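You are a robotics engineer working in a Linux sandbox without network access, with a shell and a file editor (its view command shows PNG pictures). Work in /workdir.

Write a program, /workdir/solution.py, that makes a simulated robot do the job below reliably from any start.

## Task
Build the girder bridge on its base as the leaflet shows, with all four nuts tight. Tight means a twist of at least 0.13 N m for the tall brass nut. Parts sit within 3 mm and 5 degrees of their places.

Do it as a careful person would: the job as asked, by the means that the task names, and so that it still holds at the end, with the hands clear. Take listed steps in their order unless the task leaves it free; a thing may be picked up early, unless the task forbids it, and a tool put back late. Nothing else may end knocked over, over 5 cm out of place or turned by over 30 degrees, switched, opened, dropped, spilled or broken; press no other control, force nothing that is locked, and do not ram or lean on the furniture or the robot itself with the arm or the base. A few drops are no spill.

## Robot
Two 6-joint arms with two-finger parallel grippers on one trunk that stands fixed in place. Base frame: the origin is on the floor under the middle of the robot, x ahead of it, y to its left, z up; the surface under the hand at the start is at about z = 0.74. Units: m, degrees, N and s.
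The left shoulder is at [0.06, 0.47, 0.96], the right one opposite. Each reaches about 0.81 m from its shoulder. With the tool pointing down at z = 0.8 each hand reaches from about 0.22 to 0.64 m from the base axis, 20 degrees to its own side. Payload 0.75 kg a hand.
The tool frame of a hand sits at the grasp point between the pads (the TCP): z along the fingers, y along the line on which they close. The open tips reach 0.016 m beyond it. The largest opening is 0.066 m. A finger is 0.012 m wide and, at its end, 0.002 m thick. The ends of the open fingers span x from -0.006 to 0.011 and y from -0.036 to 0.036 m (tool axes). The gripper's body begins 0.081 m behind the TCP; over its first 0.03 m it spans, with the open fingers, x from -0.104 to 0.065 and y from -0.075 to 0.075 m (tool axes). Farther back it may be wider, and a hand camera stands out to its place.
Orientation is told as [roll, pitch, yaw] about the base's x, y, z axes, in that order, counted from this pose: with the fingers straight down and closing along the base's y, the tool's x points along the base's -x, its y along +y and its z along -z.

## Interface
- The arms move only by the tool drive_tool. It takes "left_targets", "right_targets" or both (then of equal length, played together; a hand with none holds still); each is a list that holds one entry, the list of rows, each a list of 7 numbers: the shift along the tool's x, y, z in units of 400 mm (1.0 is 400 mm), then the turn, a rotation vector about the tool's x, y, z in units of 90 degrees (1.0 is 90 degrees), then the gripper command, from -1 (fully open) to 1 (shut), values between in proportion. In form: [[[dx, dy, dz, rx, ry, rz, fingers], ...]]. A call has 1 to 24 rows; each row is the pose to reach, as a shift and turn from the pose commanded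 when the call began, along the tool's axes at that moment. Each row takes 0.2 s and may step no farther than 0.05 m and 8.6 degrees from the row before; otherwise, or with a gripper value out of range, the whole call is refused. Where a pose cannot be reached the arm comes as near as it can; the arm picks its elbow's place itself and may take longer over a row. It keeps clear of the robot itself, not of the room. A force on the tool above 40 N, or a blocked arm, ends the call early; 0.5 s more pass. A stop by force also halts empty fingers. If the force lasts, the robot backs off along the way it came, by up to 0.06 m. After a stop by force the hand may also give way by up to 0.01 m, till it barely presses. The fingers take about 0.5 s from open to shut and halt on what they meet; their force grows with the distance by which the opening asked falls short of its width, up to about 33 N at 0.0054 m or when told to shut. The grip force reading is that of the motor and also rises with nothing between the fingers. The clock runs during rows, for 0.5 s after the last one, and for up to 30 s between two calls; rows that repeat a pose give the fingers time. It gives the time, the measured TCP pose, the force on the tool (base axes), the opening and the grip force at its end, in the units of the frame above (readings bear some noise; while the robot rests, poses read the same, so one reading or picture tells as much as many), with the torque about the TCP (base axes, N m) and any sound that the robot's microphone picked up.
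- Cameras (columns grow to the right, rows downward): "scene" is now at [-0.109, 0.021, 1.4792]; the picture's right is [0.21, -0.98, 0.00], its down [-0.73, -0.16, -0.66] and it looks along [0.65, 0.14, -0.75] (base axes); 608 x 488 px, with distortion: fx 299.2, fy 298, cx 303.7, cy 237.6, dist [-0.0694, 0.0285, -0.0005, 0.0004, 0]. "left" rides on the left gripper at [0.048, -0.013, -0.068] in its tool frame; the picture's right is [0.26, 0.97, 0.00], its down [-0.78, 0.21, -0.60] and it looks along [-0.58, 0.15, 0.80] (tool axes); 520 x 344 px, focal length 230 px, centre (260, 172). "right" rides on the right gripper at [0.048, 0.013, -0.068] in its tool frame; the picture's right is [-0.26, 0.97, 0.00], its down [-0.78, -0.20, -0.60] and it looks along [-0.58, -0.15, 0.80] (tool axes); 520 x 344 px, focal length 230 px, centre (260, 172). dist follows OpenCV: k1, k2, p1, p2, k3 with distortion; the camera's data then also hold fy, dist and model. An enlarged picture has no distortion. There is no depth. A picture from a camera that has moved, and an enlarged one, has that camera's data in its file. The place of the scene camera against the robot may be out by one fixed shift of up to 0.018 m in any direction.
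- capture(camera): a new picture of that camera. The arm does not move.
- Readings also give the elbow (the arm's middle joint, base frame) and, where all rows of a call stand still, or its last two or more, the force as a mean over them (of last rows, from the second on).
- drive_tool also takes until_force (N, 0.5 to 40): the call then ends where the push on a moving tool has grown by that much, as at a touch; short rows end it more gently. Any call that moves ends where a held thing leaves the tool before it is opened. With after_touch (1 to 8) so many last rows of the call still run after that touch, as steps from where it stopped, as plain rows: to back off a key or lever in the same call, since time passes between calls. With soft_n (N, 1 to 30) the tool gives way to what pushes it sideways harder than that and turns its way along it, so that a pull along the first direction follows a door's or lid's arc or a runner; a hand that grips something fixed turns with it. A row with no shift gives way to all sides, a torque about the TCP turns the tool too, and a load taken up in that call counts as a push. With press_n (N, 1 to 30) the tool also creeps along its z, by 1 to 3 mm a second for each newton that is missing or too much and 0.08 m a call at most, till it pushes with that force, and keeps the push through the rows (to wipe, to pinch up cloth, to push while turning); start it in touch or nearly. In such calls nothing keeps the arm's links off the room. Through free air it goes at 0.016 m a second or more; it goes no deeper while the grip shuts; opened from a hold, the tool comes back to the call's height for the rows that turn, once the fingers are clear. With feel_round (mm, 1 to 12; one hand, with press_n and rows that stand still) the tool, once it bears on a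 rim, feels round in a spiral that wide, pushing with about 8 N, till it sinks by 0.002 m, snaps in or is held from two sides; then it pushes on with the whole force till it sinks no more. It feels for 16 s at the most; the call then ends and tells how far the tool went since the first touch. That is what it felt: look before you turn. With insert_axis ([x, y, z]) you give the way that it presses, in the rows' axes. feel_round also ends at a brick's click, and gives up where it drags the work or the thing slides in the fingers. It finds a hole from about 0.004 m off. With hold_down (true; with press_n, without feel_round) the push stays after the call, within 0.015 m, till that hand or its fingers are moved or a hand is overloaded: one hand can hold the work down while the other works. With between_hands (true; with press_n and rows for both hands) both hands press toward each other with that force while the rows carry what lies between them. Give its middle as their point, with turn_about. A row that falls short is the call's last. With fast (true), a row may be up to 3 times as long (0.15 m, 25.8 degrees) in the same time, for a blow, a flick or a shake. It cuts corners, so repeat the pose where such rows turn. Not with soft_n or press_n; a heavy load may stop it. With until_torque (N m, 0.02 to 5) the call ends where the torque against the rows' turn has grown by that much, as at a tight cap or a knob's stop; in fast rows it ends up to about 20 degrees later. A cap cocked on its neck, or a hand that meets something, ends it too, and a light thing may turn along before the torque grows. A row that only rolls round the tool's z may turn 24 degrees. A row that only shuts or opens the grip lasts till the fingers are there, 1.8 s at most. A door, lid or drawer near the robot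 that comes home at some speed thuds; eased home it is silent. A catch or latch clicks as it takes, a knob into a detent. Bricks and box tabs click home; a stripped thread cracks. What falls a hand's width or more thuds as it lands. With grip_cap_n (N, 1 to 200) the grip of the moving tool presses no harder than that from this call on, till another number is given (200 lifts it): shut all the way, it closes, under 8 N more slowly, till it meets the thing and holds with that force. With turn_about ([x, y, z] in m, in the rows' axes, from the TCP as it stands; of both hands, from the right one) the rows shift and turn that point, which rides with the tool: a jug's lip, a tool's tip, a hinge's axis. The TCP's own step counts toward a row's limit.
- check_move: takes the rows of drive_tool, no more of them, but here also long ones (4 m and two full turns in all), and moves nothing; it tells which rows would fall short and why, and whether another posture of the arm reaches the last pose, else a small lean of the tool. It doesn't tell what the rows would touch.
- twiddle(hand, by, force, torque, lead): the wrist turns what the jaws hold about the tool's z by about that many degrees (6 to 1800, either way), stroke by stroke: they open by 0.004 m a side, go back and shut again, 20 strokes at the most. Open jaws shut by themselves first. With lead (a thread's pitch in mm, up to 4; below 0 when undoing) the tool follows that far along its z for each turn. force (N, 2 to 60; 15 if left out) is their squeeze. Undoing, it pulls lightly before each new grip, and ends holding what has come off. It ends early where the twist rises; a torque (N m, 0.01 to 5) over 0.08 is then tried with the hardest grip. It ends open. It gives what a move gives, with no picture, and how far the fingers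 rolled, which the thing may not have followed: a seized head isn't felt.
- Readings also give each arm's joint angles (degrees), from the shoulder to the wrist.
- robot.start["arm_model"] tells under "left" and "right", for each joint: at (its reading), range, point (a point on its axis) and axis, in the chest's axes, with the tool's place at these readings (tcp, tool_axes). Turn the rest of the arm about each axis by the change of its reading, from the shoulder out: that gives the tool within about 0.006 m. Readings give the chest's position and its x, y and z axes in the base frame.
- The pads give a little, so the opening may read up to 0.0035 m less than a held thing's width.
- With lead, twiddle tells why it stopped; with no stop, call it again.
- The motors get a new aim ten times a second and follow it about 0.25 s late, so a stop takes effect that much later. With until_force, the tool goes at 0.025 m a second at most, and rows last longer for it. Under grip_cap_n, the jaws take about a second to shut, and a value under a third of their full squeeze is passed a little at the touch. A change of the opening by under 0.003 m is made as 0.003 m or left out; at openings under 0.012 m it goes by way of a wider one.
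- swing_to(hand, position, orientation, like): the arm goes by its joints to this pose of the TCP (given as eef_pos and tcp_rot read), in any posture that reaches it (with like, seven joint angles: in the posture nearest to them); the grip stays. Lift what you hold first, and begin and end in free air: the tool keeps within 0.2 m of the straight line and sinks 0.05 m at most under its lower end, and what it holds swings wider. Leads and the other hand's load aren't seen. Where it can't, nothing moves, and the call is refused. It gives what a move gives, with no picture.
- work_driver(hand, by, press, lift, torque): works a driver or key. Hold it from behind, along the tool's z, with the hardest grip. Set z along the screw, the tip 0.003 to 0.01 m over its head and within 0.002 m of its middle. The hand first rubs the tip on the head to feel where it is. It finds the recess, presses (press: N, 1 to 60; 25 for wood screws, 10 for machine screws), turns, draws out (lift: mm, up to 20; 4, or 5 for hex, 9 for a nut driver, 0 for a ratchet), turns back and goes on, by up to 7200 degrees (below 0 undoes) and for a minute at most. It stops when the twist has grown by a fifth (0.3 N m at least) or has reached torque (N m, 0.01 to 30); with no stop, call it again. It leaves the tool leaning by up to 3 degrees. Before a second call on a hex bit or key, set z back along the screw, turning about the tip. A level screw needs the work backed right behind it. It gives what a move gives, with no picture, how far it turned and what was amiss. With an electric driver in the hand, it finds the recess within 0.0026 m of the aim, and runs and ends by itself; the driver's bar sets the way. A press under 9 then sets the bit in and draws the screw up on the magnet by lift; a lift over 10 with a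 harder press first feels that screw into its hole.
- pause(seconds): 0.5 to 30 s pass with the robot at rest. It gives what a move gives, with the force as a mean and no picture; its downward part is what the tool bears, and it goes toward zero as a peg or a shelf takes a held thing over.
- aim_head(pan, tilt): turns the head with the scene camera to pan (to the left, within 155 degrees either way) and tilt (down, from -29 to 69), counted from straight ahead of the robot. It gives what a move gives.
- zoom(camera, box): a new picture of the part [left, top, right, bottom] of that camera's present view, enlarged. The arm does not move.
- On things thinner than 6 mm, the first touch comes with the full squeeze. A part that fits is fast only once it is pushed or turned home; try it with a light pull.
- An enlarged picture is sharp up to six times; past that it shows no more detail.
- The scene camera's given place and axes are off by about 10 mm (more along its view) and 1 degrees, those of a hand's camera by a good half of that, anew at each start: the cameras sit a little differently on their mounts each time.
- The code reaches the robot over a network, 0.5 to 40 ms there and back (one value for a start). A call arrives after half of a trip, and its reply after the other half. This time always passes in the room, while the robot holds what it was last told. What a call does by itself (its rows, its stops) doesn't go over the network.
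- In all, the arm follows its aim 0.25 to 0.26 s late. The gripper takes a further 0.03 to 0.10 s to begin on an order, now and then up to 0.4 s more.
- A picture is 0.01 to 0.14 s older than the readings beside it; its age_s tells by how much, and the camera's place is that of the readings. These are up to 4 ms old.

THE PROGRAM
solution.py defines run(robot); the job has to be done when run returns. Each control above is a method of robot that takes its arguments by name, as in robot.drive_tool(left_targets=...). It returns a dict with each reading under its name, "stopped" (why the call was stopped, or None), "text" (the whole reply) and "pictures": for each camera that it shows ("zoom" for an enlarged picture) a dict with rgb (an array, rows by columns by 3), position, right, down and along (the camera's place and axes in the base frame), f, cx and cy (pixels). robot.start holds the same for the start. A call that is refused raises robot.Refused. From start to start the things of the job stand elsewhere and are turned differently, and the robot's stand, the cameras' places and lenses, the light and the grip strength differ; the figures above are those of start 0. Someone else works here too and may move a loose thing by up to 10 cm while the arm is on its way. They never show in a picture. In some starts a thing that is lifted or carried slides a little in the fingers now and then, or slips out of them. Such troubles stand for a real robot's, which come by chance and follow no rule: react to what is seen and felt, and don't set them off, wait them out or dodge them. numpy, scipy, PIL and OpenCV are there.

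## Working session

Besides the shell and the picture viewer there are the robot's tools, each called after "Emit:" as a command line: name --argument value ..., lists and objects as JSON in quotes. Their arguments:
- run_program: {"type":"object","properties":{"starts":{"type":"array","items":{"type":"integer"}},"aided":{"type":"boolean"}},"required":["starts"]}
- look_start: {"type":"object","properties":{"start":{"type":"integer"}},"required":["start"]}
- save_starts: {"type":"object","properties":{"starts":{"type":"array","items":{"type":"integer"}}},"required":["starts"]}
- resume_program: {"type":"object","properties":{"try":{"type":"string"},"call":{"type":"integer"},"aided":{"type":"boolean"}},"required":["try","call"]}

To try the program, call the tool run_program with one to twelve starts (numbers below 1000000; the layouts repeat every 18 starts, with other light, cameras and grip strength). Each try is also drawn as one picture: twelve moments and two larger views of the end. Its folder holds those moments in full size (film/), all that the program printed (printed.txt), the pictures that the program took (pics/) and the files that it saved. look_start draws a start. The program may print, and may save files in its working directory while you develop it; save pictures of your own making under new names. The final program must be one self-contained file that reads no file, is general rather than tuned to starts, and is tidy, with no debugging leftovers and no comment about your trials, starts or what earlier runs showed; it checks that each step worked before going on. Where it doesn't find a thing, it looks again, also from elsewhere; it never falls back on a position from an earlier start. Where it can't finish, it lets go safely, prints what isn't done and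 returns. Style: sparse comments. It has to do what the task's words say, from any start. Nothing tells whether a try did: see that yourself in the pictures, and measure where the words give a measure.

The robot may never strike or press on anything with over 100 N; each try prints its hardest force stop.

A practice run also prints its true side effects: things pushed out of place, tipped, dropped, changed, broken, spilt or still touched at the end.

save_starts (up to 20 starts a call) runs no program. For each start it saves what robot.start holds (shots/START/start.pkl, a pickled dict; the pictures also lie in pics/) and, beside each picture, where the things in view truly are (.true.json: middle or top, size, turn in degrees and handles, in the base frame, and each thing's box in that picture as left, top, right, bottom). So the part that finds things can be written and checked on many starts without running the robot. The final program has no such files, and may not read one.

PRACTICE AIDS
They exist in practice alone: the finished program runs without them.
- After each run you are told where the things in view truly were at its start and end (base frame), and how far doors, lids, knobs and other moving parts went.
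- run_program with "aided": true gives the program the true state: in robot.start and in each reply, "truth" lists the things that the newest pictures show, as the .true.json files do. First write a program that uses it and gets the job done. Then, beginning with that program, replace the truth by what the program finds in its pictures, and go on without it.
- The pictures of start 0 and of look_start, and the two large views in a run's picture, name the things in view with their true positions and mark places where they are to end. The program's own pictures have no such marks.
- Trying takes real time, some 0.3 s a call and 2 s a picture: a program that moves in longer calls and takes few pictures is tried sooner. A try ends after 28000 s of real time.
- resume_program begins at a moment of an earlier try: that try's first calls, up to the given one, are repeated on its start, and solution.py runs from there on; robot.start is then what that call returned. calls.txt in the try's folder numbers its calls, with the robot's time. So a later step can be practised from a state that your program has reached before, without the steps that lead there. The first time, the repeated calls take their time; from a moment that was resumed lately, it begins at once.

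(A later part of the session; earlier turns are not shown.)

```bash
cd /workdir && cat src/e_arm.py
```

```text
# ---------------------------------------------------------------- one arm: calibration, moves, looks

OPEN = 0.066
# joint offsets, the arm's stand and the camera's mount
ERROR_SIGMA = np.r_[np.array([0.7, 0.7, 1.2, 3, 2, 2]) * DEG, sigma((20, 20, 10), (0.8, 0.8, 1.5)), sigma((5, 5, 8), 1)]
SHOULDER = np.eye(6)[1]
# what the soft joints need on top of a posture: on the way, at the end of a stroke down, and further for going up again
SAG, LAG, REVERSE = np.array([(0, -1.1, -0.7, 0, 0, 0), (0.18, -0.5, -0.15, 0, -0.15, -0.16), (0, -1.2, -0.8, 0, 0.4, 0)]) * DEG


def strain(q, least_elbow=30):
    """How awkward a posture is; infinite where the arm cannot hold it well."""
    q = np.nan_to_num(q / DEG, nan=999)
    possible = np.all((q > (-120, -70, least_elbow, -160, 12, -163)) & (q < (120, 68, 165, 160, 120, 163)), -1)
    cost = np.square(np.maximum(42 - q[..., 2], 0) / 9) + np.square(np.maximum(32 - q[..., 4], 0) / 14)
    cost += np.square(q[..., 3] / 110) + np.square(q[..., 5] / 200)
    return np.where(possible, cost, np.inf)


def enlarge(robot, camera, P, closest):
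    """The part of a camera's view that holds these points, which are given in its own axes."""
    whole = robot.start['pictures'][camera]
    size = np.array(whole['rgb'].shape[1::-1], float)
    uv = (whole['f'] * P[:, :2] / np.maximum(P[:, 2:], 0.01) + (whole['cx'], whole['cy'])).clip(0, size)
    half = size / 2 * np.clip((np.ptp(uv, axis=0) / size).max() * 1.15, 1 / closest, 0.9)
    middle = ((uv.min(0) + uv.max(0)) / 2).clip(half, size - half)
    return robot.zoom(camera=camera, box=[*map(float, middle - half), *map(float, middle + half)])['pictures']['zoom']


class Scene:
    """The camera on the head; `cam` is its true pose."""

    def __init__(self, robot):
        self.robot, self.cam, self.grey = robot, None, None

    def panorama(self):
        """The whole work area, pieced together from enlargements."""
        whole = self.robot.start['pictures']['scene']
        view, size = Picture(whole), np.array(whole['rgb'].shape[1::-1])
        uv = view.project(apply(inv(view.told), box((0.21, 0.86), (-0.66, 0.62), (TABLE + 0.02,))))
        low, high = np.maximum(uv.min(0), 0), np.minimum(uv.max(0), size)
        tile = size * whole['f'] / 1200
        corners = product(*[np.linspace(a, b - t, int(np.ceil((b - a) / (0.92 * t)))) for a, b, t in zip(low, high, tile)])
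        pic = Picture(stitch([self.robot.zoom(camera='scene', box=[*map(float, c), *map(float, c + tile)])['pictures']['zoom'] for c in corners]))
        self.grey = pic.grey
        return pic

    def look(self, points):
        return Picture(enlarge(self.robot, 'scene', apply(inv(self.cam), points), 6), self.grey)


class Arm:
    def __init__(self, robot, room, name):
        self.robot, self.room, self.name = robot, room, name
        self.side = 1 if name == 'left' else -1
        self.reply, self.opening, self.held, self.grip = robot.start, OPEN, None, None
        self.told_mount = inv(self.told_tool()) @ Picture(robot.start['pictures'][name]).told
        self.q = self.aim = inverse(self.told_tool(), self.side)
        self.adrift, self.parked, self.calibrated, self.bias, self.target = True, False, False, LAG, np.eye(4)
        self.set_error(np.zeros(18))

    def set_error(self, error):
        S = pose(p=shoulder(self.side))
        self.error, self.stand, self.mount = error, S @ nudge(error[6:12]) @ inv(S), self.told_mount @ nudge(error[12:])

    def move_stand(self, hand):
        """Corrects the calibration for the present place by a small pose of the tool."""
        change = self.tool() @ hand @ inv(self.tool())
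        self.stand, self.target = change @ self.stand, change @ self.target

    def trim(self, hand=np.eye(4)):
        """The same, but counted from the calibration as it was made."""
        before = self.stand
        self.set_error(self.error)
        self.target = self.stand @ inv(before) @ self.target
        self.move_stand(hand)

    def told_tool(self):
        return pose(Rot.from_euler('xyz', self.reply[self.name + '_tcp_rot'], degrees=True).as_matrix() @ DOWN, self.reply[self.name + '_eef_pos'])

    def tool(self, q=None):
        """Where the tool truly is at these readings."""
        return self.stand @ forward((self.q if q is None else q) + self.error[:6], self.side)

    def joints(self, T):
        return inverse(inv(self.stand) @ T, self.side) - self.error[:6]

    def width(self):
        return self.reply[self.name + '_grip_width']

    def balls(self, T):
        local = gripper(self.width() if self.held else self.opening)
        if self.held:
            skin = apply(self.grip, self.held.kind.shape.skin)
            local = np.vstack([local, np.c_[skin, np.zeros(len(skin))]])
        return place(local, T)

    def gap(self, T):
        balls = self.balls(T)
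        return np.minimum(self.room.gap(balls, [self.held]), (balls[..., 2] - balls[..., 3]).min(-1) - TABLE)

    def note(self, reply):
        self.reply, self.parked = reply, False
        self.q = inverse(self.told_tool(), self.side)

    def drive(self, rows, opening=None):
        """Runs through rows of joint angles."""
        self.opening = self.opening if opening is None else float(np.clip(opening, 0, OPEN))
        if not np.all(np.isfinite(rows)):
            raise Trouble('a pose is out of reach')
        for _ in range(2):
            way = np.array([self.aim, *rows])
            rows = [q for a, b, n in zip(way, way[1:], self.steps(way, 0.047)) for q in np.linspace(a, b, int(0.95 * n) + 2)[1:]]
        for k in range(0, len(rows), 24):
            moves = offset(inv(forward(self.aim, self.side)) @ forward(np.array(rows[k:k + 24]), self.side))
            moves = np.c_[moves[:, :3] / 0.4, moves[:, 3:] / (90 * DEG), np.full(len(moves), 1 - 2 * self.opening / OPEN)]
            self.note(self.robot.drive_tool(**{self.name + '_targets': [moves.tolist()]}))
            if self.reply['stopped'] or 'out of reach' in self.reply['text']:
                self.aim, self.adrift = self.q, True
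                raise Trouble(f'the {self.name} arm was stopped: {self.reply["stopped"] or "out of reach"}')
            self.aim = rows[k:k + 24][-1]

    def steps(self, q, step):
        """How many rows it takes from each posture to the next."""
        T = forward(q, self.side)
        d = offset(inv(T[:-1]) @ T[1:])
        return np.max([np.linalg.norm(d[:, :3], axis=1) / step, np.linalg.norm(d[:, 3:], axis=1) / (7.5 * DEG), np.abs(np.diff(q, axis=0)).max(1) / (10 * DEG)], 0)

    def rows(self, waypoints, step=0.04):
        """Rows from waypoint to waypoint that ease in and out."""
        waypoints = np.array(waypoints)
        q = np.vstack([waypoints[:1]] + [np.linspace(a, b, 13)[1:] for a, b in zip(waypoints, waypoints[1:])])
        length = np.r_[0, np.cumsum(1e-6 + self.steps(q, step))]
        pace = np.ones(int(length[-1]) + 2)
        pace[[0, -1]] = 0.5
        marks = np.cumsum(pace) / pace.sum() * length[-1]
        return list(np.stack([np.interp(marks, length, column) for column in q.T], 1))

    def climb(self, q, count):
        """Postures 2 cm apart, straight up from q; near full reach, by the shoulder alone."""
        path = [q]
        for _ in range(count):
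            higher = self.joints(up(0.02) @ self.tool(path[-1]))
            if not (np.isfinite(strain(higher, min(q[2] / DEG - 4, 30))) and np.abs(higher - path[-1]).max() < 20 * DEG):
                higher = path[-1] - [0, 0.02 / np.linalg.norm((self.tool(path[-1])[:3, 3] - shoulder(self.side))[:2]), 0, 0, 0, 0]
            path.append(higher)
        return path

    def travel(self, goal, opening=None):
        """Goes to these joint angles by the lowest way that clears everything."""
        if not np.all(np.isfinite(goal)):
            raise Trouble('a pose is out of reach')
        self.opening = self.opening if opening is None else min(opening, OPEN)
        self.trim()
        ends = self.climb(self.q, 16), self.climb(goal, 16)
        heights = [self.tool(np.array(path))[:, 2, 3] for path in ends]
        best = (-np.inf, 0, 0)
        for level in np.arange(min(heights[0][0], heights[1][0]), TABLE + 0.34, 0.02):
            i, j = (min(np.searchsorted(h, level - 0.005), 16) for h in heights)
            count = int(np.abs(ends[0][i] - ends[1][j]).max() / (2 * DEG)) + 2
            gap = self.gap(self.tool(np.linspace(ends[0][i], ends[1][j], min(count, 50)))).min()
            best = max(best, (gap - 0.02 * level, i, j))
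            if gap > 0.018:
                break
        _, i, j = best
        ends = np.array(ends) + SAG
        rows = self.rows(ends[0][:i + 1], 0.03) + [ends[0][i]] if i else []
        if self.adrift:
            self.drive(rows)
            self.sync(ends[0][i])
            rows = []
        rows += self.rows([ends[0][i], ends[1][j]])
        self.drive(rows + ([ends[1][j]] * 2 + self.rows(ends[1][j::-1], 0.025) if j else []))

    def sync(self, q):
        """Commands a pose outright, so that it is known again what the rows count from."""
        T = forward(q, self.side)
        self.note(self.robot.swing_to(hand=self.name, position=T[:3, 3].tolist(), like=self.reply[self.name + '_joint angles'],
                                      orientation=Rot.from_matrix(T[:3, :3] @ DOWN).as_euler('xyz', degrees=True).tolist()))
        self.aim, self.adrift = q, False

    def park(self):
        if not self.parked:
            q = inverse(pose(DOWN, (0.27, 0.47 * self.side, 1.04)), self.side)
            if self.room.base:
                self.travel(q)
            else:
                self.sync(q)
            self.parked = True

    def stroke(self, target):
        """Comes down to a pose, always in the same way, so that the joints' friction leaves the same error."""
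        outward = (target[:3, 3] - shoulder(self.side)) * (1, 1, 0)
        across = np.cross((0, 0, self.side), outward / np.linalg.norm(outward))

        def at(height, aside=0.0, lift=0.0):
            T = pose(spin(2, aside * self.side * 3 * DEG) @ target[:3, :3], target[:3, 3] + aside * 8 * MM * across + (0, 0, height))
            return self.joints(T) - SHOULDER * lift * DEG

        top, aside = next(((h, a) for h, a in ((0.012, 1), (0.012, -1), (0.024, 1), (0.012, 0.5), (0.04, 1), (0.06, 1))
                           if np.all(np.isfinite(at(h, a))) and self.gap(self.tool(at(h, a, 0.7))) > 4 * MM), (0.012, 0.3))
        way = [at(top, aside, 2.5), at(top, aside / 2, 1.5), at(top, 0, 0.6)] + [at(h) for h in np.arange(top, 0.011, -0.008)]
        way = np.array(way + [at(h * MM) for h in (10, 8, 6, 4, 2, 0)]) + self.bias
        if not np.all(np.isfinite(way)) or np.abs(way - self.aim).max() > 40 * DEG:
            raise Trouble('a pose is out of reach')
        self.drive(self.rows([self.aim, way[0]], 0.03)[1:] + list(way))
        self.target = target

    def learn(self, attempt):
        self.bias = self.bias + max(1 / (1.2 + attempt), 0.3) * (self.joints(self.target) - self.q)

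    def shift(self, rise, step=2 * MM):
        """Goes on from the last stroke, straight down or up."""
        way = up(np.linspace(0, rise, int(abs(rise) / step) + 2)[1:]) @ self.target
        q = self.joints(way)
        q = q[np.isfinite(strain(q, 12))] if rise > 0 else q
        self.drive(list(q + self.bias + REVERSE * (rise > 0)))
        self.target = way[-1]

    def sink(self, height, give, step=2 * MM):
        """Goes on down to a height, unless the tool is held up by more than `give`; tells how far above it ends."""
        while True:
            left, behind = self.tool()[2, 3] - (height, self.target[2, 3])
            if left < MM or behind > give:
                return left
            self.shift(-min(left, 0.024, give + 0.012 - behind), step)

    def glide(self, goal, step=3 * MM):
        """Goes on from the last stroke in a straight line, allowing for the joints that turn back."""
        turn, shift = heading(goal @ inv(self.target)), goal[:3, 3] - self.target[:3, 3]
        t = np.linspace(0, 1, int(max(np.linalg.norm(shift) / step, abs(turn) / DEG)) + 2)
        q = self.joints(pose(spin(2, t * turn) @ self.target[:3, :3], self.target[:3, 3] + np.outer(t, shift)))
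        self.drive(list(q[1:] + self.bias + REVERSE * (np.diff(q, axis=0) * REVERSE > 0)))
        self.target = goal

    def room_to_roll(self, q):
        return 160 * DEG + self.side * q[..., 5]

    def roll(self, angle, step, **options):
        """Turns the tool about its own axis, clockwise as seen from above; tells whether it was stopped."""
        for turns in np.array_split(np.arange(int(angle / step) + 1), int(angle / step) // 24 + 1):
            turns = (turns - turns[0] + 1) * angle / (int(angle / step) + 1)
            rows = [[0, 0, 0, 0, 0, turn / (90 * DEG), 1 - 2 * self.opening / OPEN] for turn in turns]
            self.note(self.robot.drive_tool(**{self.name + '_targets': [rows]}, **options))
            if self.reply['stopped']:
                self.aim, self.target, self.adrift = self.q, self.tool(), True
                return True
            self.aim, self.target = self.aim - np.eye(6)[5] * self.side * turns[-1], self.target @ flat(0, 0, 0, turns[-1])
        return False

    def relax(self):
        """Takes the strain off the arm by commanding the pose that it is in."""
        self.target = self.tool()
        self.drive(list(np.linspace(self.aim, self.q + self.bias + 0.4 * REVERSE, 4)[1:]))

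    def stir(self, radius, yaw=0.0):
        """Works the tool round in a small circle, so that what it presses on a pin's tip can slip over it."""
        t = np.arange(9) * np.pi / 4
        way = pose(spin(2, yaw * np.sin(1.5 * t)) @ self.target[:3, :3], self.target[:3, 3] + radius * np.c_[np.cos(t), np.sin(t), 0 * t])
        self.drive(list(self.joints(np.array([*way, self.target])) + self.bias))

    def set_fingers(self, opening):
        self.drive([self.aim] * 2, opening)
        return self.width()

    def look(self, points=None, closest=4.0):
        """A picture from the hand: the whole view, or the part of it that holds these points."""
        if points is None:
            data = self.robot.capture(camera=self.name)['pictures'][self.name]
        else:
            data = enlarge(self.robot, self.name, apply(inv(self.tool() @ self.mount), points), closest)
        pic = Picture(data, None if points is None else self.grey)
        pic.q = self.q = inverse(pic.told @ inv(self.told_mount), self.side)
        pic.cam = self.tool() @ self.mount
        return pic

    def screens(self):
        return [(hand_shape(self.width()), [self.tool()], 1.5 * MM), (FOREARM_SHAPE, [self.stand @ elbow(self.q + self.error[:6], self.side)], 0)]

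    def viewpoints(self, spots, distances, tilts):
        """Safe postures from which the camera sees these spots beside the fingers."""
        sight = self.mount[:3, :3] @ [0, -0.32, 0.95]
        level = Rot.align_vectors([(0, 0, 1)], [sight])[0].as_matrix()
        poses = []
        for spot in spots:
            ahead = np.arctan2(*(spot - shoulder(self.side))[1::-1])
            for distance, tilt, turn, roll in product(distances, tilts, (-45, 0, 45), range(-150, 151, 50)):
                R = spin(2, ahead + turn * DEG) @ spin(1, -tilt * DEG) @ DOWN @ spin(2, roll * DEG) @ level
                poses.append(pose(R, spot - R @ (self.mount[:3, 3] + distance * sight)))
        poses = np.array(poses)
        q = self.joints(poses)
        good = (strain(q) < 2.5) & (poses[:, 2, 3] > TABLE + 0.16) & (poses[:, 2, 2] < -0.55) & (poses[:, 1, 3] * self.side > -0.2)
        good[good] = self.gap(poses[good]) > 0.029
        return q[good]

    def sight_base(self, pic):
        """The camera's true pose by the base in its picture, with its covariance, or None."""
        base = self.room.base.at
        x, y = np.meshgrid(np.linspace(-0.13, 0.13, 27), np.linspace(-0.055, 0.055, 12))
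        P = apply(inv(pic.cam) @ base, np.c_[x.ravel(), y.ravel(), np.full(x.size, TOP * MM)])
        turns = np.array([(a, b, 0) for a in np.arange(-15, 16, 1.5) for b in np.arange(-15, 16, 1.5)]) * DEG
        uv = pic.project(P @ Rot.from_rotvec(turns).as_matrix())
        teal, wood = (sample(pic.likeness(NAMES.index(name)), uv) for name in ('teal', 'wood'))
        turn = turns[np.where(np.abs(x.ravel()) < 0.062, 2 * teal, wood).sum(1).argmax()]
        screens = [(hand_shape(self.width()), [self.tool()], 5 * MM)] + self.room.screens([self.room.base])
        fits = [fit([(pic, ['camera'])], {0: (BASE.shape, [base])}, screens, {'camera': pic.cam @ nudge(np.r_[0, 0, 0, turn[:2], roll * DEG])},
                    {'camera': sigma(20, 6)}, (20, 15, 10, 8, 6, 4, 3, 2, 1)) for roll in (-5, 0, 5)]
        poses, spread, seen = max(fits, key=lambda f: f[2][0])
        return (poses['camera'], spread['camera']) if seen[0] > 0.6 else None

    def calibrate(self):
        """Fits joint offsets, stand and camera mount to views of the base from many sides; gives the pictures."""
        base = self.room.base.at
        spots = apply(base, np.array([(x, 0, 0.03) for x in (-0.06, 0, 0.06)]))
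        for distances in ((0.22, 0.28), (0.28, 0.34), (0.34, 0.42), (0.42, 0.5)):
            offers = self.viewpoints(spots, distances, (10, 25, 40, 52, 62))
            if len(offers) >= 60:
                break
        if len(offers) < 10:
            raise Trouble(f'the {self.name} camera cannot get a view of the base')
        spread = offers * (3, 2, 1, 1, 1.3, 0.7)
        chosen = [strain(offers).argmin()]
        while len(chosen) < 10:
            chosen.append(np.linalg.norm(spread[:, None] - spread[chosen], axis=2).min(1).argmax())
        sights, pictures = [], []
        while chosen:
            k = chosen.pop(np.abs(offers[chosen] - self.aim).max(1).argmin())
            self.travel(offers[k])
            self.drive([self.aim])
            pictures.append(self.look())
            sight = self.sight_base(pictures[-1])
            if sight:
                sights.append((self.q, sight[0], np.linalg.cholesky(np.linalg.inv(sight[1] + np.diag(sigma(0.3, 0.06) ** 2))).T))
        if len(sights) < 6:
            raise Trouble(f'the {self.name} camera saw the base too seldom')
        q, cameras, weights = map(np.array, zip(*sights))

        def misses(error):
            self.set_error(error)
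            return np.r_[np.einsum('nij,nj->ni', weights, offset(inv(cameras) @ self.tool(q) @ self.mount)).ravel(), error / ERROR_SIGMA]

        solution = least_squares(misses, np.zeros(18), x_scale=ERROR_SIGMA, loss='soft_l1')
        if np.median(np.abs(misses(solution.x))) > 2:
            self.set_error(np.zeros(18))
            raise Trouble(f'the views of the {self.name} camera do not agree')
        self.calibrated, self.grey = True, np.median([pic.grey for pic in pictures], 0)
        for pic in pictures:
            pic.cam = self.tool(pic.q) @ self.mount
        return pictures
```

```bash
cd /workdir && cat src/f_plan.py
```

```text
# ---------------------------------------------------------------- choosing grips and places to set things down

HOVER = 7 * MM
RELAY = 3


class Hold:
    """A way to hold a part at a pose: how wide the fingers may open there, and how far above it they must let go."""

    def __init__(self, cost, at, opening, drop):
        self.cost, self.at, self.opening, self.drop = cost, at, opening, drop


class Move:
    def __init__(self, arm, part, grip, pick, put, seat=None):
        self.arm, self.part, self.grip, self.pick, self.put, self.seat = arm, part, grip, pick, put, seat
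        self.cost, self.base = pick.cost + put.cost + part.kind.effort[grip], arm.room.base.at


def entry(kind, seat):
    """How far above its seat a part's holes meet the tips that they go over."""
    tips = (TOP + 98.5) * MM if kind is TIE and abs(seat[0, 3]) < 0.05 else kind.tips
    return tips - seat[2, 3] - kind.holes[0, 2]


class Planner:
    def __init__(self, room, arms):
        self.room, self.arms = room, arms

    def reach(self, arm, kind, at, grips, rise, least_elbow):
        """The strain of holding a part at each pose, by grip and by turn of the part."""
        T = (at[..., None, :, :] @ kind.turns)[..., None, :, :, :] @ kind.grips[grips, None]
        return np.maximum(strain(arm.joints(T), least_elbow), strain(arm.joints(up(rise) @ T), least_elbow - 3)), T

    def holds(self, arm, kind, at, rise, but=(), grips=None, drops=(0,), least_elbow=30):
        """For each grip that works, the best way to hold a part at a pose."""
        grips = np.arange(len(kind.grips)) if grips is None else np.array(grips, int)
        cost, T = self.reach(arm, kind, at, grips, rise, least_elbow)
        g, turn = np.nonzero(np.isfinite(cost + kind.effort[grips, None]))
        best = {}
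        for drop, spare in product(drops, (7 * MM, 4 * MM)):
            extra = drop / 0.012 + (spare < 5 * MM) * 0.5
            worth = np.array([grips[a] not in best or best[grips[a]].cost > cost[a, b] + extra for a, b in zip(g, turn)], bool)
            if not worth.any():
                continue
            a, b = g[worth], turn[worth]
            opening = np.minimum(kind.widths[grips[a]] + 2 * spare, OPEN)
            balls = place(gripper(opening), up(drop) @ T[a, b])
            gap = self.room.gap(balls, but, 7 * MM, clutter=False)
            total = cost[a, b] + extra + np.square((7 * MM - gap) / (3.5 * MM)) + 4 * (self.room.clutter_gap(balls).min(-1) < 2 * MM)
            for k in np.flatnonzero((gap > 1.5 * MM) & (balls[..., 2].min(-1) > TABLE + MM)):
                if grips[a[k]] not in best or total[k] < best[grips[a[k]]].cost:
                    best[grips[a[k]]] = Hold(total[k], at @ kind.turns[b[k]], opening[k], drop)
        return best

    def picks(self, arm, part, but=()):
        return self.holds(arm, part.kind, part.at, 0.04, [part, *but], least_elbow=20)

    def puts(self, arm, kind, seat, but=(), base=None, grips=None):
        drops = (0, 0.01, 0.02, 0.03) if kind is PIER else (0,) if kind is NUT else (0, 0.005)
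        if grips is None:
            grips = np.flatnonzero(kind.leans == 0 if kind is NUT else kind.firm)
        return self.holds(arm, kind, (self.room.base.at if base is None else base) @ seat, entry(kind, seat) + 0.02, but, grips, drops)

    def to_seat(self, parts, seats):
        """The best next move that brings one of the parts to, or nearer to, one of the seats."""
        kind = parts[0].kind
        picks = {(arm, part): self.picks(arm, part) for arm in self.arms for part in parts}
        puts = {(arm, n): self.puts(arm, kind, seat) for arm in self.arms for n, seat in enumerate(seats)}
        moves = [Move(arm, part, grip, picks[arm, part][grip], put, seats[n]) for (arm, n), holds in puts.items()
                 for part in parts for grip, put in holds.items() if grip in picks[arm, part]]
        best = min(moves, key=lambda move: move.cost, default=None)
        if best and best.cost < 7:
            return best
        onward = self.table(kind, [(arm, holds) for (arm, _), holds in puts.items()])
        for part in sorted(parts, key=lambda p: self.table(kind, [(arm, picks[arm, p]) for arm in self.arms]).min()):
            relay = self.aside(part, onward)
            if relay:
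                return relay if best is None or relay.cost + RELAY < best.cost else best
        return best

    def table(self, kind, found):
        """The least cost by arm and grip, from (arm, holds) pairs."""
        cost = np.full((len(self.arms), len(kind.grips)), np.inf)
        for arm, holds in found:
            for grip, hold in holds.items():
                cost[self.arms.index(arm), grip] = min(cost[self.arms.index(arm), grip], hold.cost)
        return cost

    def spots(self, part, avoid):
        """Poses on the free table, or on the bare base, where a part can stand well clear of everything."""
        kind, room = part.kind, self.room
        yaws = np.arange(0, 2 * np.pi / len(kind.turns) - 0.01, 22.5 * DEG)
        x, y, yaw = np.array(list(product(np.arange(*AREA[:, 0], 0.015), np.arange(*AREA[:, 1], 0.02), yaws))).T
        at = flat(x, y, TABLE, yaw)
        foot = kind.shape.skin[kind.shape.skin[:, 2] < 2 * MM]
        ends = apply(at, foot[[foot[:, 0].argmin(), foot[:, 0].argmax()]])
        at = at[(ends[..., :2] @ room.safe[:, :2].T + room.safe[:, 2] < 0).all((1, 2))]
        foot = np.c_[foot, np.zeros(len(foot))][::len(foot) // 16 + 1]
        balls = place(foot, at)
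        at = at[(room.gap(balls, [part], clutter=False) > 0.016) & (room.floor_gap(balls).min(-1) > 0.012)]
        if avoid:
            at = at[~avoid(place(foot, at))]
        if kind in (PIER, GIRDER):
            x, y, yaw = np.array(list(product((-0.04, -0.02, 0, 0.02, 0.04), (-0.03, -0.015, 0, 0.015, 0.03), yaws))).T
            on_base = flat(x, y, TOP * MM, yaw)
            on_base = room.base.at @ on_base[np.abs(place(foot, on_base)[..., 1]).max(1) < 0.055]
            at = np.concatenate([at, on_base[room.gap(place(foot, up(0.02) @ on_base), [part], clutter=False) > 0.016]])
        return at

    def aside(self, part, onward=None, avoid=None):
        """A move to a free spot from where the part gets on best, given the cost of its last move by arm and grip."""
        kind = part.kind
        picks = [self.picks(arm, part) for arm in self.arms]
        first = self.table(kind, zip(self.arms, picks)) + kind.effort
        last = kind.effort + (np.zeros_like(first) if onward is None else onward)
        spots = self.spots(part, avoid)
        if not (np.isfinite(first).any() and np.isfinite(last).any() and len(spots)):
            return None
        grips = set()
        for style, cost in product(np.unique(kind.styles), (*first, *last, kind.effort)):
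            alike = np.flatnonzero(kind.styles == style)
            grips.add(alike[(cost[alike] + 1e-3 * kind.effort[alike]).clip(0, 1e3).argmin()])
        grips = sorted(grips)
        first, last = first[:, grips], last[:, grips]
        there = np.array([[self.reach(arm, kind, spots, [grip], 0.04, 24)[0].min((1, 2)) for grip in grips] for arm in self.arms])
        way = 3 * np.linalg.norm(spots[:, :2, 3] - part.at[:2, 3], axis=1)
        checked, doubt = {}, np.zeros(len(spots))
        for _ in range(80):
            rest = (there + last[..., None]).min((0, 1))
            hop = (there + doubt + rest).min(2) + kind.effort[grips] + 2 * RELAY
            total = first[..., None] + there + way + doubt + np.minimum(rest, (there + hop[..., None]).min((0, 1)))
            a, g, k = np.unravel_index(total.argmin(), total.shape)
            if not np.isfinite(total[a, g, k]):
                break
            if k in checked:
                move = Move(self.arms[a], part, grips[g], picks[a][grips[g]], checked[k][a][grips[g]])
                move.cost = total[a, g, k]
                return move
            checked[k] = [self.holds(arm, kind, spots[k], 0.04, [part], grips, least_elbow=24) for arm in self.arms]
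            there[..., k] = self.table(kind, zip(self.arms, checked[k]))[:, grips]
            doubt += 0.15 + 0.3 * (np.linalg.norm(spots[:, :2, 3] - spots[k, :2, 3], axis=1) < 0.025)
            doubt[list(checked)] = 0
        return None

    def top_strain(self, bases, spare):
        """For each pose of the base: the strain of putting on the trusses, ties and nuts, with some reach to spare."""
        cost = np.zeros(len(bases))
        for kind in (NUT, TRUSS, TIE):
            grips = np.flatnonzero(kind.leans == 0 if kind is NUT else kind.firm & (kind.effort < 2.2) & (kind.leans % 15 == 0))
            for seat in kind.seats:
                k = np.flatnonzero(np.isfinite(cost))
                if len(k):
                    costs = [self.reach(arm, kind, flat(spare, -spare * arm.side, 0) @ bases[k] @ seat, grips, entry(kind, seat) + 0.02, 30)[0]
                             for arm in self.arms]
                    cost[k] += (np.min(costs, (0, 3)) + kind.effort[grips]).min(-1)
        return cost

    def station(self):
        """How to slide the base within reach: the deck's move, the parts in the way, and a test for the way. None if it is in reach."""
        room, base = self.room, self.room.base.at
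        if self.top_strain(base[None], 4 * MM)[0] < 10:
            return None
        deck = next(part for part in room.seated() if part.kind is DECK)
        slides = np.array(list(product(np.arange(-0.18, 0.001, 0.01), np.arange(-0.2, 0.201, 0.01), (-12 * DEG, 0, 12 * DEG))))

        def slid(d):
            return flat(base[0, 3] + d[..., 0], base[1, 3] + d[..., 1], TABLE, heading(base) + d[..., 2])

        cost = self.top_strain(slid(slides), 12 * MM) + 50 * np.hypot(slides[:, 0], 1.5 * slides[:, 1]) + 8 * np.abs(slides[:, 2])
        rim = BASE.shape.skin[BASE.shape.skin[:, 2] < 5 * MM][::2]
        rim = np.c_[rim, np.zeros(len(rim))]
        picks = [self.picks(arm, deck) for arm in self.arms]
        best = (np.inf, None)
        for k in np.argsort(cost)[:400]:
            if cost[k] >= best[0]:
                break
            swept = place(rim, slid(np.outer(np.linspace(0.1, 1, 10), slides[k]))).reshape(-1, 4)
            blockers = [part for part in room.loose() if part.kind.distance(apply(inv(part.at), swept[:, :3])).min() < 0.011]
            total = cost[k] + 3 * len(blockers) + 600 * max(0.015 - room.floor_gap(swept).min(), 0)
            if total < best[0]:
                moves = []
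                for arm, holds in zip(self.arms, picks):
                    for grip, pick in holds.items():
                        at = slid(slides[k]) @ inv(base) @ pick.at
                        moves.append(Move(arm, deck, grip, pick, Hold(strain(arm.joints(at @ DECK.grips[grip])), at, pick.opening, 0)))
                move = min(moves, key=lambda m: m.cost, default=None)
                if move and total + move.cost / 4 < best[0]:
                    best = total + move.cost / 4, (move, blockers, ConvexHull(swept[:, :2]).equations)
        if best[1] is None:
            raise Trouble('the base cannot be brought within reach')
        move, blockers, zone = best[1]
        return move, blockers, lambda balls: ((balls[..., :2] @ zone[:, :2].T + zone[:, 2]).max(-1) < 0.025).any(-1)
```

```bash
cd /workdir && cat src/g_hands.py src/h_job.py
```

```text
# ---------------------------------------------------------------- taking a part, and putting it where it goes

PADS = pose(p=PAD)
HAND_SIGMA = sigma(1.3, 0.25)
# where to look for a part in the fingers: its pivot (degrees) and its slide along the tool's x and z (mm)
SLIPS = [(0, 0, 0)] + [(pivot, x, z) for pivot in (0, -12, 12, -25, 25, -40, 40) for x, z in ((0, 0), (0, 5), (-4, 0), (4, 0)) if pivot == 0 or x == 0]


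def holes_miss(kind, at, goal):
    """How far a part's holes are, sideways, from where the goal has them; how far above; and the part's tilt."""
    d = apply(inv(goal) @ at, kind.holes) - kind.holes
    return np.linalg.norm(d[:, :2], axis=1).max(), d[:, 2].max(), np.arccos(min(goal[:3, 2] @ at[:3, 2], 1))


def surroundings(kind, at, margin):
    return apply(at, box(*zip(kind.shape.low - margin, kind.shape.high + margin)))


class Hands:
    def __init__(self, room, scene):
        self.room, self.scene = room, scene

    def built(self, but=None):
        """The base and its seated parts, as bodies to fit."""
        bodies = {part: (part.kind.shape, ['base', part.seat]) for part in self.room.seated() if part is not but}
        return {self.room.base: (BASE.shape, ['base']), **bodies}

    def locate(self, arm, part, search=(10, 7, 5, 3, 2, 1)):
        """Measures a loose part from the hand."""
        kind = part.kind
        pic = arm.look(surroundings(kind, part.at, (search[0] + 3) * MM))
        spread = sigma((10, 10, 1.2), (0.2, 0.2, 0.01 if kind.round else 10))
        fits = [fit([(pic, [pic.cam])], {part: (kind.shape, ['part'])}, arm.screens() + self.room.screens([part]), {'part': part.at @ flat(0, 0, 0, turn * DEG)},
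                    {'part': spread}, search) for turn in ((0, -20, 20) if kind is NUT and search[0] > 5 else (0,))]
        poses, _, seen = max(fits, key=lambda f: f[2][part])
        log('locate', kind.name, seen[part], offset(inv(part.at) @ poses['part']))  #DEV
        if seen[part] < 0.6:
            raise Trouble(f'the {kind.name} is not where it was')
        part.at = flat(*poses['part'][:3, 3], heading(poses['part']))

    def grasp(self, move):
        """Shuts the fingers on the part; False if it stands so differently that the grip has to be chosen anew."""
        arm, part, kind = move.arm, move.part, move.part.kind
        grip, width = kind.grips[move.grip], kind.widths[move.grip]
        part.at = planned = move.pick.at
        rise = kind.shape.high[2] + 8 * MM - apply(grip, np.array([(-0.0035, 0, 0.016), (0.0085, 0, 0.016)]))[:, 2].min()
        arm.travel(arm.joints(up(rise + 0.012) @ part.at @ grip), move.pick.opening)
        arm.bias = LAG
        for attempt in range(7):
            arm.stroke(up(rise) @ part.at @ grip)
            self.locate(arm, part, (10, 7, 5, 3, 2, 1) if attempt == 0 else (5, 3, 2, 1))
            change = offset(inv(planned) @ part.at)
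            if np.linalg.norm(change[:2]) > 0.012 or abs(change[5]) > 8 * DEG:
                return False
            miss = offset(inv(up(rise) @ part.at @ grip @ PADS) @ arm.tool() @ PADS)
            aside = np.linalg.norm((apply(arm.tool(), PAD) - apply(part.at @ grip, PAD))[:2])
            log(' align', aside * 1e3, miss, arm.q[2] / DEG)  #DEV
            if aside < (1.2 + 0.25 * attempt) * MM and np.linalg.norm(miss[3:]) < 2 * DEG:
                break
            arm.learn(attempt)
        else:
            raise Trouble(f'the {arm.name} hand does not settle over the {kind.name}')
        arm.sink((part.at @ grip)[2, 3], 4 * MM, 3 * MM)
        miss = offset(inv(part.at @ grip @ PADS) @ arm.tool() @ PADS)
        log(' down', miss, (arm.tool() - part.at @ grip)[:3, 3] * 1e3)  #DEV
        if arm.tool()[2, 3] - (part.at @ grip)[2, 3] > 3.5 * MM:
            raise Trouble(f'the fingers do not get down round the {kind.name}')
        found = arm.set_fingers(0)
        log(' width', found * 1e3, width * 1e3, arm.reply[arm.name + '_grasp_force'])  #DEV
        if not -4.5 * MM < found - width < 3 * MM:
            arm.set_fingers(move.pick.opening)
            raise Trouble(f'the fingers shut on {found * 1000:.0f} mm, which is no {kind.name}')
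        slide = inv(grip @ PADS) @ inv(part.at) @ arm.tool() @ PADS
        arm.grip = inv(grip @ PADS @ pose(spin(1, offset(slide)[4]), slide[:3, 3] * (1, 0, 1)) @ inv(PADS))
        return True

    def lift(self, arm, part):
        arm.held, part.seat = part, None
        arm.shift(0.025, 4 * MM)
        self.inspect(arm)

    def views(self, arm, kind, at, more=None):
        """A part from the head and from the hand, whose pose may be off by a little ('hand')."""
        arm.trim()
        points = surroundings(kind, at, 10 * MM)
        pictures = [self.scene.look(points if more is None else np.vstack([points, more])), arm.look(points)] + ([] if more is None else [arm.look()])
        return [(pic, [arm.tool(), 'hand', arm.mount] if n else [self.scene.cam]) for n, pic in enumerate(pictures)]

    def sight(self, arm, kind, at):
        """Measures where the base stands, and the hand against it; gives the views and the doubt about the hand."""
        room, bodies = self.room, self.built()
        views = self.views(arm, kind, at, surroundings(BASE, room.base.at, 5 * MM))
        best = (-1, None, None)
        for search in ((4, 3, 2, 1, 0.6), (10, 7, 5, 3, 2, 1, 0.6), (25, 18, 12, 8, 6, 4, 3, 2, 1, 0.6)):
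            poses, spread, seen = fit(views, bodies, arm.screens() + room.screens(bodies), {'base': room.base.at, 'hand': np.eye(4)},
                                      {'base': sigma((search[0], search[0], 0.01), (0.01, 0.01, search[0] / 3)), 'hand': HAND_SIGMA}, search)
            if seen[None] > best[0] + 0.05:
                best = seen[None], poses, spread['hand']
            if best[0] > 0.65:
                break
        share, poses, doubt = best
        log(' base', search[0], share, offset(inv(room.base.at) @ poses['base']), 'hand', offset(poses['hand']))  #DEV
        if share < 0.45:
            raise Trouble('the base is not where it was')
        room.set_base(poses['base'])
        arm.trim(poses['hand'])
        return [views[0], (views[1][0], [arm.tool(), 'hand', arm.mount])], doubt + np.diag(sigma(0.2, 0.05) ** 2)

    def inspect(self, arm, with_base=False):
        """Measures how the part sits in the fingers."""
        part, kind = arm.held, arm.held.kind
        if arm.width() < 1.5 * MM:
            raise Trouble(f'the {kind.name} has slipped out')
        part.at = arm.tool() @ arm.grip
        views, doubt = self.sight(arm, kind, part.at) if with_base else (self.views(arm, kind, part.at), HAND_SIGMA)
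        bodies = {part: (kind.shape, [arm.tool(), 'hand', PADS, 'slip', inv(PADS) @ arm.grip])}
        screens = arm.screens() + self.room.screens([part])
        best = (-1, 0, None)
        for n, (pivot, x, z) in enumerate(SLIPS):
            poses, _, seen = fit(views, bodies, screens, {'slip': pose(spin(1, pivot * DEG), (x * MM, 0, z * MM)), 'hand': np.eye(4)},
                                 {'slip': sigma((3, 0.6, 3), (1.5, 8, 2)), 'hand': doubt}, (5, 3, 2, 1, 0.6) if n else (3, 2, 1.5, 1, 0.6))
            best = max(best, (seen[part] - 10 * np.linalg.norm(poses['slip'][:3, 3]), seen[part], poses), key=lambda b: b[0])
            if best[1] > (0.75 if n == 0 else 0.82):
                break
        _, share, poses = best
        log(' inspect', n, share, offset(poses['slip']), 'hand', offset(poses['hand']), arm.width() * 1e3)  #DEV
        if share < 0.5:
            raise Trouble(f'the {kind.name} is not to be seen in the fingers')
        arm.move_stand(poses['hand'])
        arm.grip = PADS @ poses['slip'] @ inv(PADS) @ arm.grip
        if kind.round:  # a turn about its own axis cannot be seen
            arm.grip = arm.grip @ flat(0, 0, 0, np.arctan2(-arm.grip[1, 0], arm.grip[1, 1]))
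        part.at = arm.tool() @ arm.grip

    def release(self, arm, opening, rise):
        arm.set_fingers(opening)
        arm.held = None
        arm.shift(rise, 6 * MM)

    def set_down(self, move):
        arm, part, goal = move.arm, move.part, move.put.at
        arm.travel(arm.joints(up(0.022) @ goal @ inv(arm.grip)))
        arm.bias = LAG
        for attempt in range(4):
            arm.stroke(up(0.01) @ goal @ inv(arm.grip))
            self.inspect(arm)
            aside, _, tilt = holes_miss(part.kind, part.at, goal)
            if aside < 4 * MM and tilt < 1.5 * DEG:
                break
            arm.learn(attempt)
        lowest = apply(part.at, part.kind.shape.skin)[:, 2].min()
        left = arm.sink(arm.tool()[2, 3] - (lowest - goal[2, 3]) - 0.5 * MM, 3 * MM)
        at = arm.tool() @ arm.grip
        log(' set down', left * 1e3, offset(inv(goal) @ at))  #DEV
        part.at = flat(*at[:2, 3], goal[2, 3], heading(at))
        self.release(arm, move.put.opening, 0.03)
        self.locate(arm, part)

    def line_up(self, arm, seat, height):
        """Hovers with the held part's holes exactly over their pins; gives the holes' height."""
        kind, base = arm.held.kind, self.room.base
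        for attempt in range(12):
            arm.stroke(up(height) @ base.at @ seat @ inv(arm.grip))
            for looked in (False, True):
                if looked:
                    self.inspect(arm, True)
                aside, above, tilt = holes_miss(kind, arm.tool() @ arm.grip, base.at @ seat)
                good = aside < (0.9 + 0.1 * attempt) * MM and tilt < (0.9 + 0.1 * attempt) * DEG and abs(above - height) < 4 * MM
                log(' over', looked, aside * 1e3, (above - height) * 1e3, tilt / DEG, (apply(inv(base.at @ seat) @ arm.tool() @ arm.grip, kind.holes) - kind.holes)[:, :2].ravel() * 1e3, np.round(arm.bias / DEG, 1).tolist(), arm.q[2] / DEG)  #DEV
                if not good and attempt % 4 < 3:
                    break
            if good:
                return above
            arm.learn(attempt)
        raise Trouble(f'the {arm.name} hand does not settle over the pins')

    def approach(self, move):
        """Brings the held part over its seat; gives the seat, turned as the part is, and how far above it the pins' tips are."""
        arm, base = move.arm, self.room.base
        seat, depth = inv(move.base) @ move.put.at, entry(move.part.kind, move.seat)
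        arm.travel(arm.joints(up(depth + HOVER + 0.012) @ base.at @ seat @ inv(arm.grip)))
        arm.drive([arm.aim])
        self.inspect(arm, True)
        arm.bias = LAG
        return seat, depth

    def seat(self, move):
        """Threads the held part on its pins, lowers it and lets go."""
        arm, part, kind = move.arm, move.part, move.part.kind
        seat, depth = self.approach(move)
        for _ in range(5):
            above = self.line_up(arm, seat, depth + HOVER)
            goals = sorted({max(depth - 0.011, move.put.drop), move.put.drop}, reverse=True)
            for goal in goals:
                height = arm.tool()[2, 3] - above + goal
                for radius in (3.5 * MM, 2.5 * MM):
                    left = arm.sink(height, 7 * MM, 2 * MM if above > depth else 4 * MM)
                    log(' sink', left * 1e3, (arm.tool()[2, 3] - arm.target[2, 3]) * 1e3, arm.reply[arm.name + '_ft_force'])  #DEV
                    if left < 3 * MM:
                        break
                    arm.stir(radius, (len(kind.holes) - 1) * DEG)
                self.inspect(arm, True)
                aside, above, tilt = holes_miss(kind, part.at, self.room.base.at @ seat)
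                log(' in', aside * 1e3, (above - depth) * 1e3, above * 1e3, tilt / DEG)  #DEV
                if aside > 4 * MM or above > depth - 5 * MM or tilt > 5 * DEG:
                    break
            else:
                part.seat = move.seat
                self.release(arm, move.put.opening, 0.03)
                return self.check(arm, part)
            arm.shift(arm.tool()[2, 3] - arm.target[2, 3] + depth + HOVER + 0.005 - above, 4 * MM)
        raise Trouble(f'the {kind.name} does not go over its pins')

    def measure(self, arm, part, seat, spread):
        """How a part stands against a seat."""
        room = self.room
        part.seat, part.at = None, room.base.at @ seat
        views, doubt = self.sight(arm, part.kind, part.at)
        fits = [fit(views, {part: (part.kind.shape, [part.at, 'part'])}, arm.screens() + room.screens([part]),
                    {'part': flat(0, 0, 0, turn * DEG), 'hand': np.eye(4)}, {'part': spread, 'hand': doubt}, (6, 4, 3, 2, 1, 0.6))
                for turn in ((0, -20, 20) if part.kind is NUT else (0,))]
        poses, _, seen = max(fits, key=lambda f: f[2][part])
        log(' check', seen[part], offset(poses['part']))  #DEV
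        part.at = room.base.at @ seat @ poses['part']
        if seen[part] < 0.55:
            raise Trouble(f'the {part.kind.name} is not to be seen in its place')
        return poses['part']

    def check(self, arm, part):
        """Makes sure that a part sits in its seat; if not, it counts as loose."""
        seat, kind = part.seat, part.kind
        aside, above, tilt = holes_miss(kind, self.measure(arm, part, seat, sigma((1.5, 1.5, 5), (3, 3, 0.01 if kind.round else 2))), np.eye(4))
        if aside > 2.5 * MM or abs(above) > 3.2 * MM or tilt > 3.5 * DEG:
            raise Trouble(f'the {kind.name} does not sit right')
        part.seat, part.at = seat, self.room.base.at @ seat

    def drag(self, move):
        """Slides the base to a new place by its deck."""
        arm, deck, room = move.arm, move.part, self.room
        if not self.grasp(move):
            return
        start, origin = arm.target, arm.tool()
        goal = move.put.at @ inv(move.pick.at) @ origin
        turn, shift = heading(goal @ inv(origin)), goal[:3, 3] - origin[:3, 3]
        lead = np.zeros(3)
        for t in np.r_[np.linspace(0, 1, int(np.linalg.norm(shift) / 0.012) + 2)[1:], 1, 1, 1]:
            arm.glide(pose(spin(2, t * turn) @ start[:3, :3], start[:3, 3] + t * shift + lead))
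            behind = origin[:3, 3] + t * shift - arm.tool()[:3, 3]
            log(' drag', behind * 1e3, lead * 1e3, offset(inv(arm.target) @ arm.tool())[3:] / DEG, arm.reply[arm.name + '_ft_force'], arm.width() * 1e3)  #DEV
            lead = (lead + np.r_[0.4 * behind[:2], min(behind[2] + MM, 0)]).clip(-0.028, 0.028)
            if t == 1 and np.linalg.norm(behind) < 4 * MM:
                break
        arm.relax()
        at = arm.tool() @ inv(origin) @ room.base.at
        room.set_base(flat(*at[:2, 3], TABLE, heading(at)))
        self.release(arm, move.pick.opening, 0.03)
        self.check(arm, deck)

    def wound_back(self, arm, at, grip):
        """The one of a nut's six like poses from which the wrist has the longest stroke."""
        q = arm.joints(at @ NUT.turns @ grip)
        return at @ NUT.turns[np.where(np.abs(q[:, 5]) < 154 * DEG, arm.room_to_roll(q), 0).argmax()]

    def start_nut(self, move):
        """Sets the held nut on its rod and gives it its first turn."""
        arm, nut = move.arm, move.part
        move.put.at = self.wound_back(arm, move.put.at, inv(arm.grip))
        seat, depth = self.approach(move)
        for _ in range(5):
            above = self.line_up(arm, seat, depth + HOVER)
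            arm.sink(arm.tool()[2, 3] - above + depth - 6 * MM, 3 * MM)
            self.inspect(arm, True)
            aside, above, tilt = holes_miss(NUT, nut.at, self.room.base.at @ seat)
            log(' in', aside * 1e3, (above - depth) * 1e3, above * 1e3, tilt / DEG)  #DEV
            if aside < 2.2 * MM and above < depth - 1.2 * MM and tilt < 4 * DEG:
                nut.seat = seat @ up(above)
                return self.twist(arm, nut)
            arm.shift(arm.tool()[2, 3] - arm.target[2, 3] + depth + HOVER + 0.005 - above, 4 * MM)
        raise Trouble('the nut does not sit on its rod')

    def turn_nut(self, arm, nut):
        hold = Hold(0, self.wound_back(arm, nut.at, NUT.grips[TURNING]), 0.022, 0)
        gripped = self.grasp(Move(arm, nut, TURNING, hold, hold))
        nut.seat = flat(*nut.seat[:3, 3], heading(inv(self.room.base.at) @ nut.at))
        if gripped:
            self.twist(arm, nut)

    def twist(self, arm, nut):
        """One stroke of the wrist; where the nut comes to bear, it is drawn tight."""
        before, height = arm.q[5], nut.seat[2, 3] - NUT.seats[0][2, 3]
        stopped = arm.roll(arm.room_to_roll(arm.aim), (12 if height > 2.5 * MM else 5) * DEG, until_torque=0.12)
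        log(' twist', height * 1e3, abs(arm.q[5] - before) / DEG, stopped, arm.reply[arm.name + '_ft_torque'], arm.width() * 1e3)  #DEV
        if stopped:
            for k in range(14):
                if arm.room_to_roll(arm.aim) < 0 or arm.roll(2 * DEG, 3 * DEG):
                    break
                log('  tq', abs(arm.q[5] - before) / DEG, (arm.aim - arm.q)[5] / DEG, arm.reply[arm.name + '_ft_torque'][2], arm.width() * 1e3, (arm.tool() - arm.target)[:3, 3] * 1e3)  #DEV
                if arm.reply[arm.name + '_ft_torque'][2] > 0.55 or arm.width() > 0.0135:
                    break
            nut.tight = True
        turned = abs(arm.q[5] - before)
        seat = nut.seat @ flat(0, 0, -min(turned / (2 * np.pi) * 1.25 * MM, max(height, 0)), -turned)
        arm.relax()
        self.release(arm, 0.019, 0.02)
        d = self.measure(arm, nut, seat, sigma((1, 1, 1.5), (2, 2, 15)))
        aside, _, tilt = holes_miss(NUT, d, np.eye(4))
        if aside > 2.5 * MM or tilt > 6 * DEG:
            raise Trouble('the nut has not taken the thread')
        nut.seat = seat @ flat(0, 0, d[2, 3], heading(d))
        nut.at = self.room.base.at @ nut.seat


# ---------------------------------------------------------------- the job

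class Job:
    def __init__(self, robot):
        self.robot, self.room = robot, Room()
        self.arms = [Arm(robot, self.room, name) for name in ('left', 'right')]
        self.scene = Scene(robot)
        self.planner, self.hands = Planner(self.room, self.arms), Hands(self.room, self.scene)

    def missing(self, kind):
        return len(kind.seats) - sum(part.kind is kind for part in self.room.parts)

    def survey(self):
        """Finds the base, the loose parts and the clutter afresh."""
        room = self.room
        for arm in self.arms:
            arm.park()
        pic = self.scene.panorama()
        cam = room.find_base(pic, pic.told if self.scene.cam is None else self.scene.cam)
        room.parts = room.seated()
        for kind in (TRUSS, DECK, GIRDER, TIE, PIER, NUT):
            room.find_parts(pic, cam, kind, self.missing(kind))
        if self.scene.cam is None:
            cam = self.scene.cam = room.refine(pic, cam)
        room.map_clutter(pic, cam)
        log('survey', room.base.at[:2, 3] * 1e3, heading(room.base.at) / DEG, 'missing', [self.missing(k) for k in KIT])  #DEV

    def use(self, arm):
        for other in self.arms:
            if other is not arm:
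                other.park()
        return arm

    def prepare(self):
        self.survey()
        for arm in self.arms:
            for pic in self.use(arm).calibrate():
                for kind in KIT:
                    self.room.find_parts(pic, pic.cam, kind, self.missing(kind), [(hand_shape(OPEN), arm.tool(pic.q))])
            log('calibrated', np.round(arm.error[:6] / DEG, 1).tolist(), arm.error[6:12], arm.error[12:], 'missing', [self.missing(k) for k in KIT])  #DEV

    def open_seats(self, kind):
        return [seat for seat in kind.seats if not any(part.kind is kind and np.allclose(part.seat[:2, 3], seat[:2, 3], atol=5 * MM) for part in self.room.seated())]

    def carry(self, move):
        log(describe(move))  #DEV
        self.use(move.arm)
        if self.hands.grasp(move):
            self.hands.lift(move.arm, move.part)
            if move.seat is None:
                self.hands.set_down(move)
            elif move.part.kind is NUT:
                self.hands.start_nut(move)
            else:
                self.hands.seat(move)

    def step(self, kind):
        move = self.planner.to_seat(self.room.loose(kind), self.open_seats(kind))
        if move is None:
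            raise Trouble(f'there is no way to bring a {kind.name} to its seat')
        self.carry(move)

    def draw_near(self):
        """Takes the next step in bringing the base within reach; False once it is."""
        plan = self.planner.station()
        if plan is None:
            return False
        move, blockers, zone = plan
        log('station', describe(move), [part.kind.name for part in blockers])  #DEV
        if blockers:
            moves = [self.planner.aside(part, avoid=zone) for part in blockers]
            if not any(moves):
                raise Trouble(f'a {blockers[0].kind.name} is in the way of the base')
            self.carry(min(filter(None, moves), key=lambda m: m.cost))
        else:
            self.use(move.arm)
            self.hands.drag(move)
        return True

    def run_down(self, nut):
        arm = min(self.arms, key=lambda a: self.planner.reach(a, NUT, nut.at, [TURNING], 0.02, 24)[0].min())
        self.hands.turn_nut(self.use(arm), nut)
```

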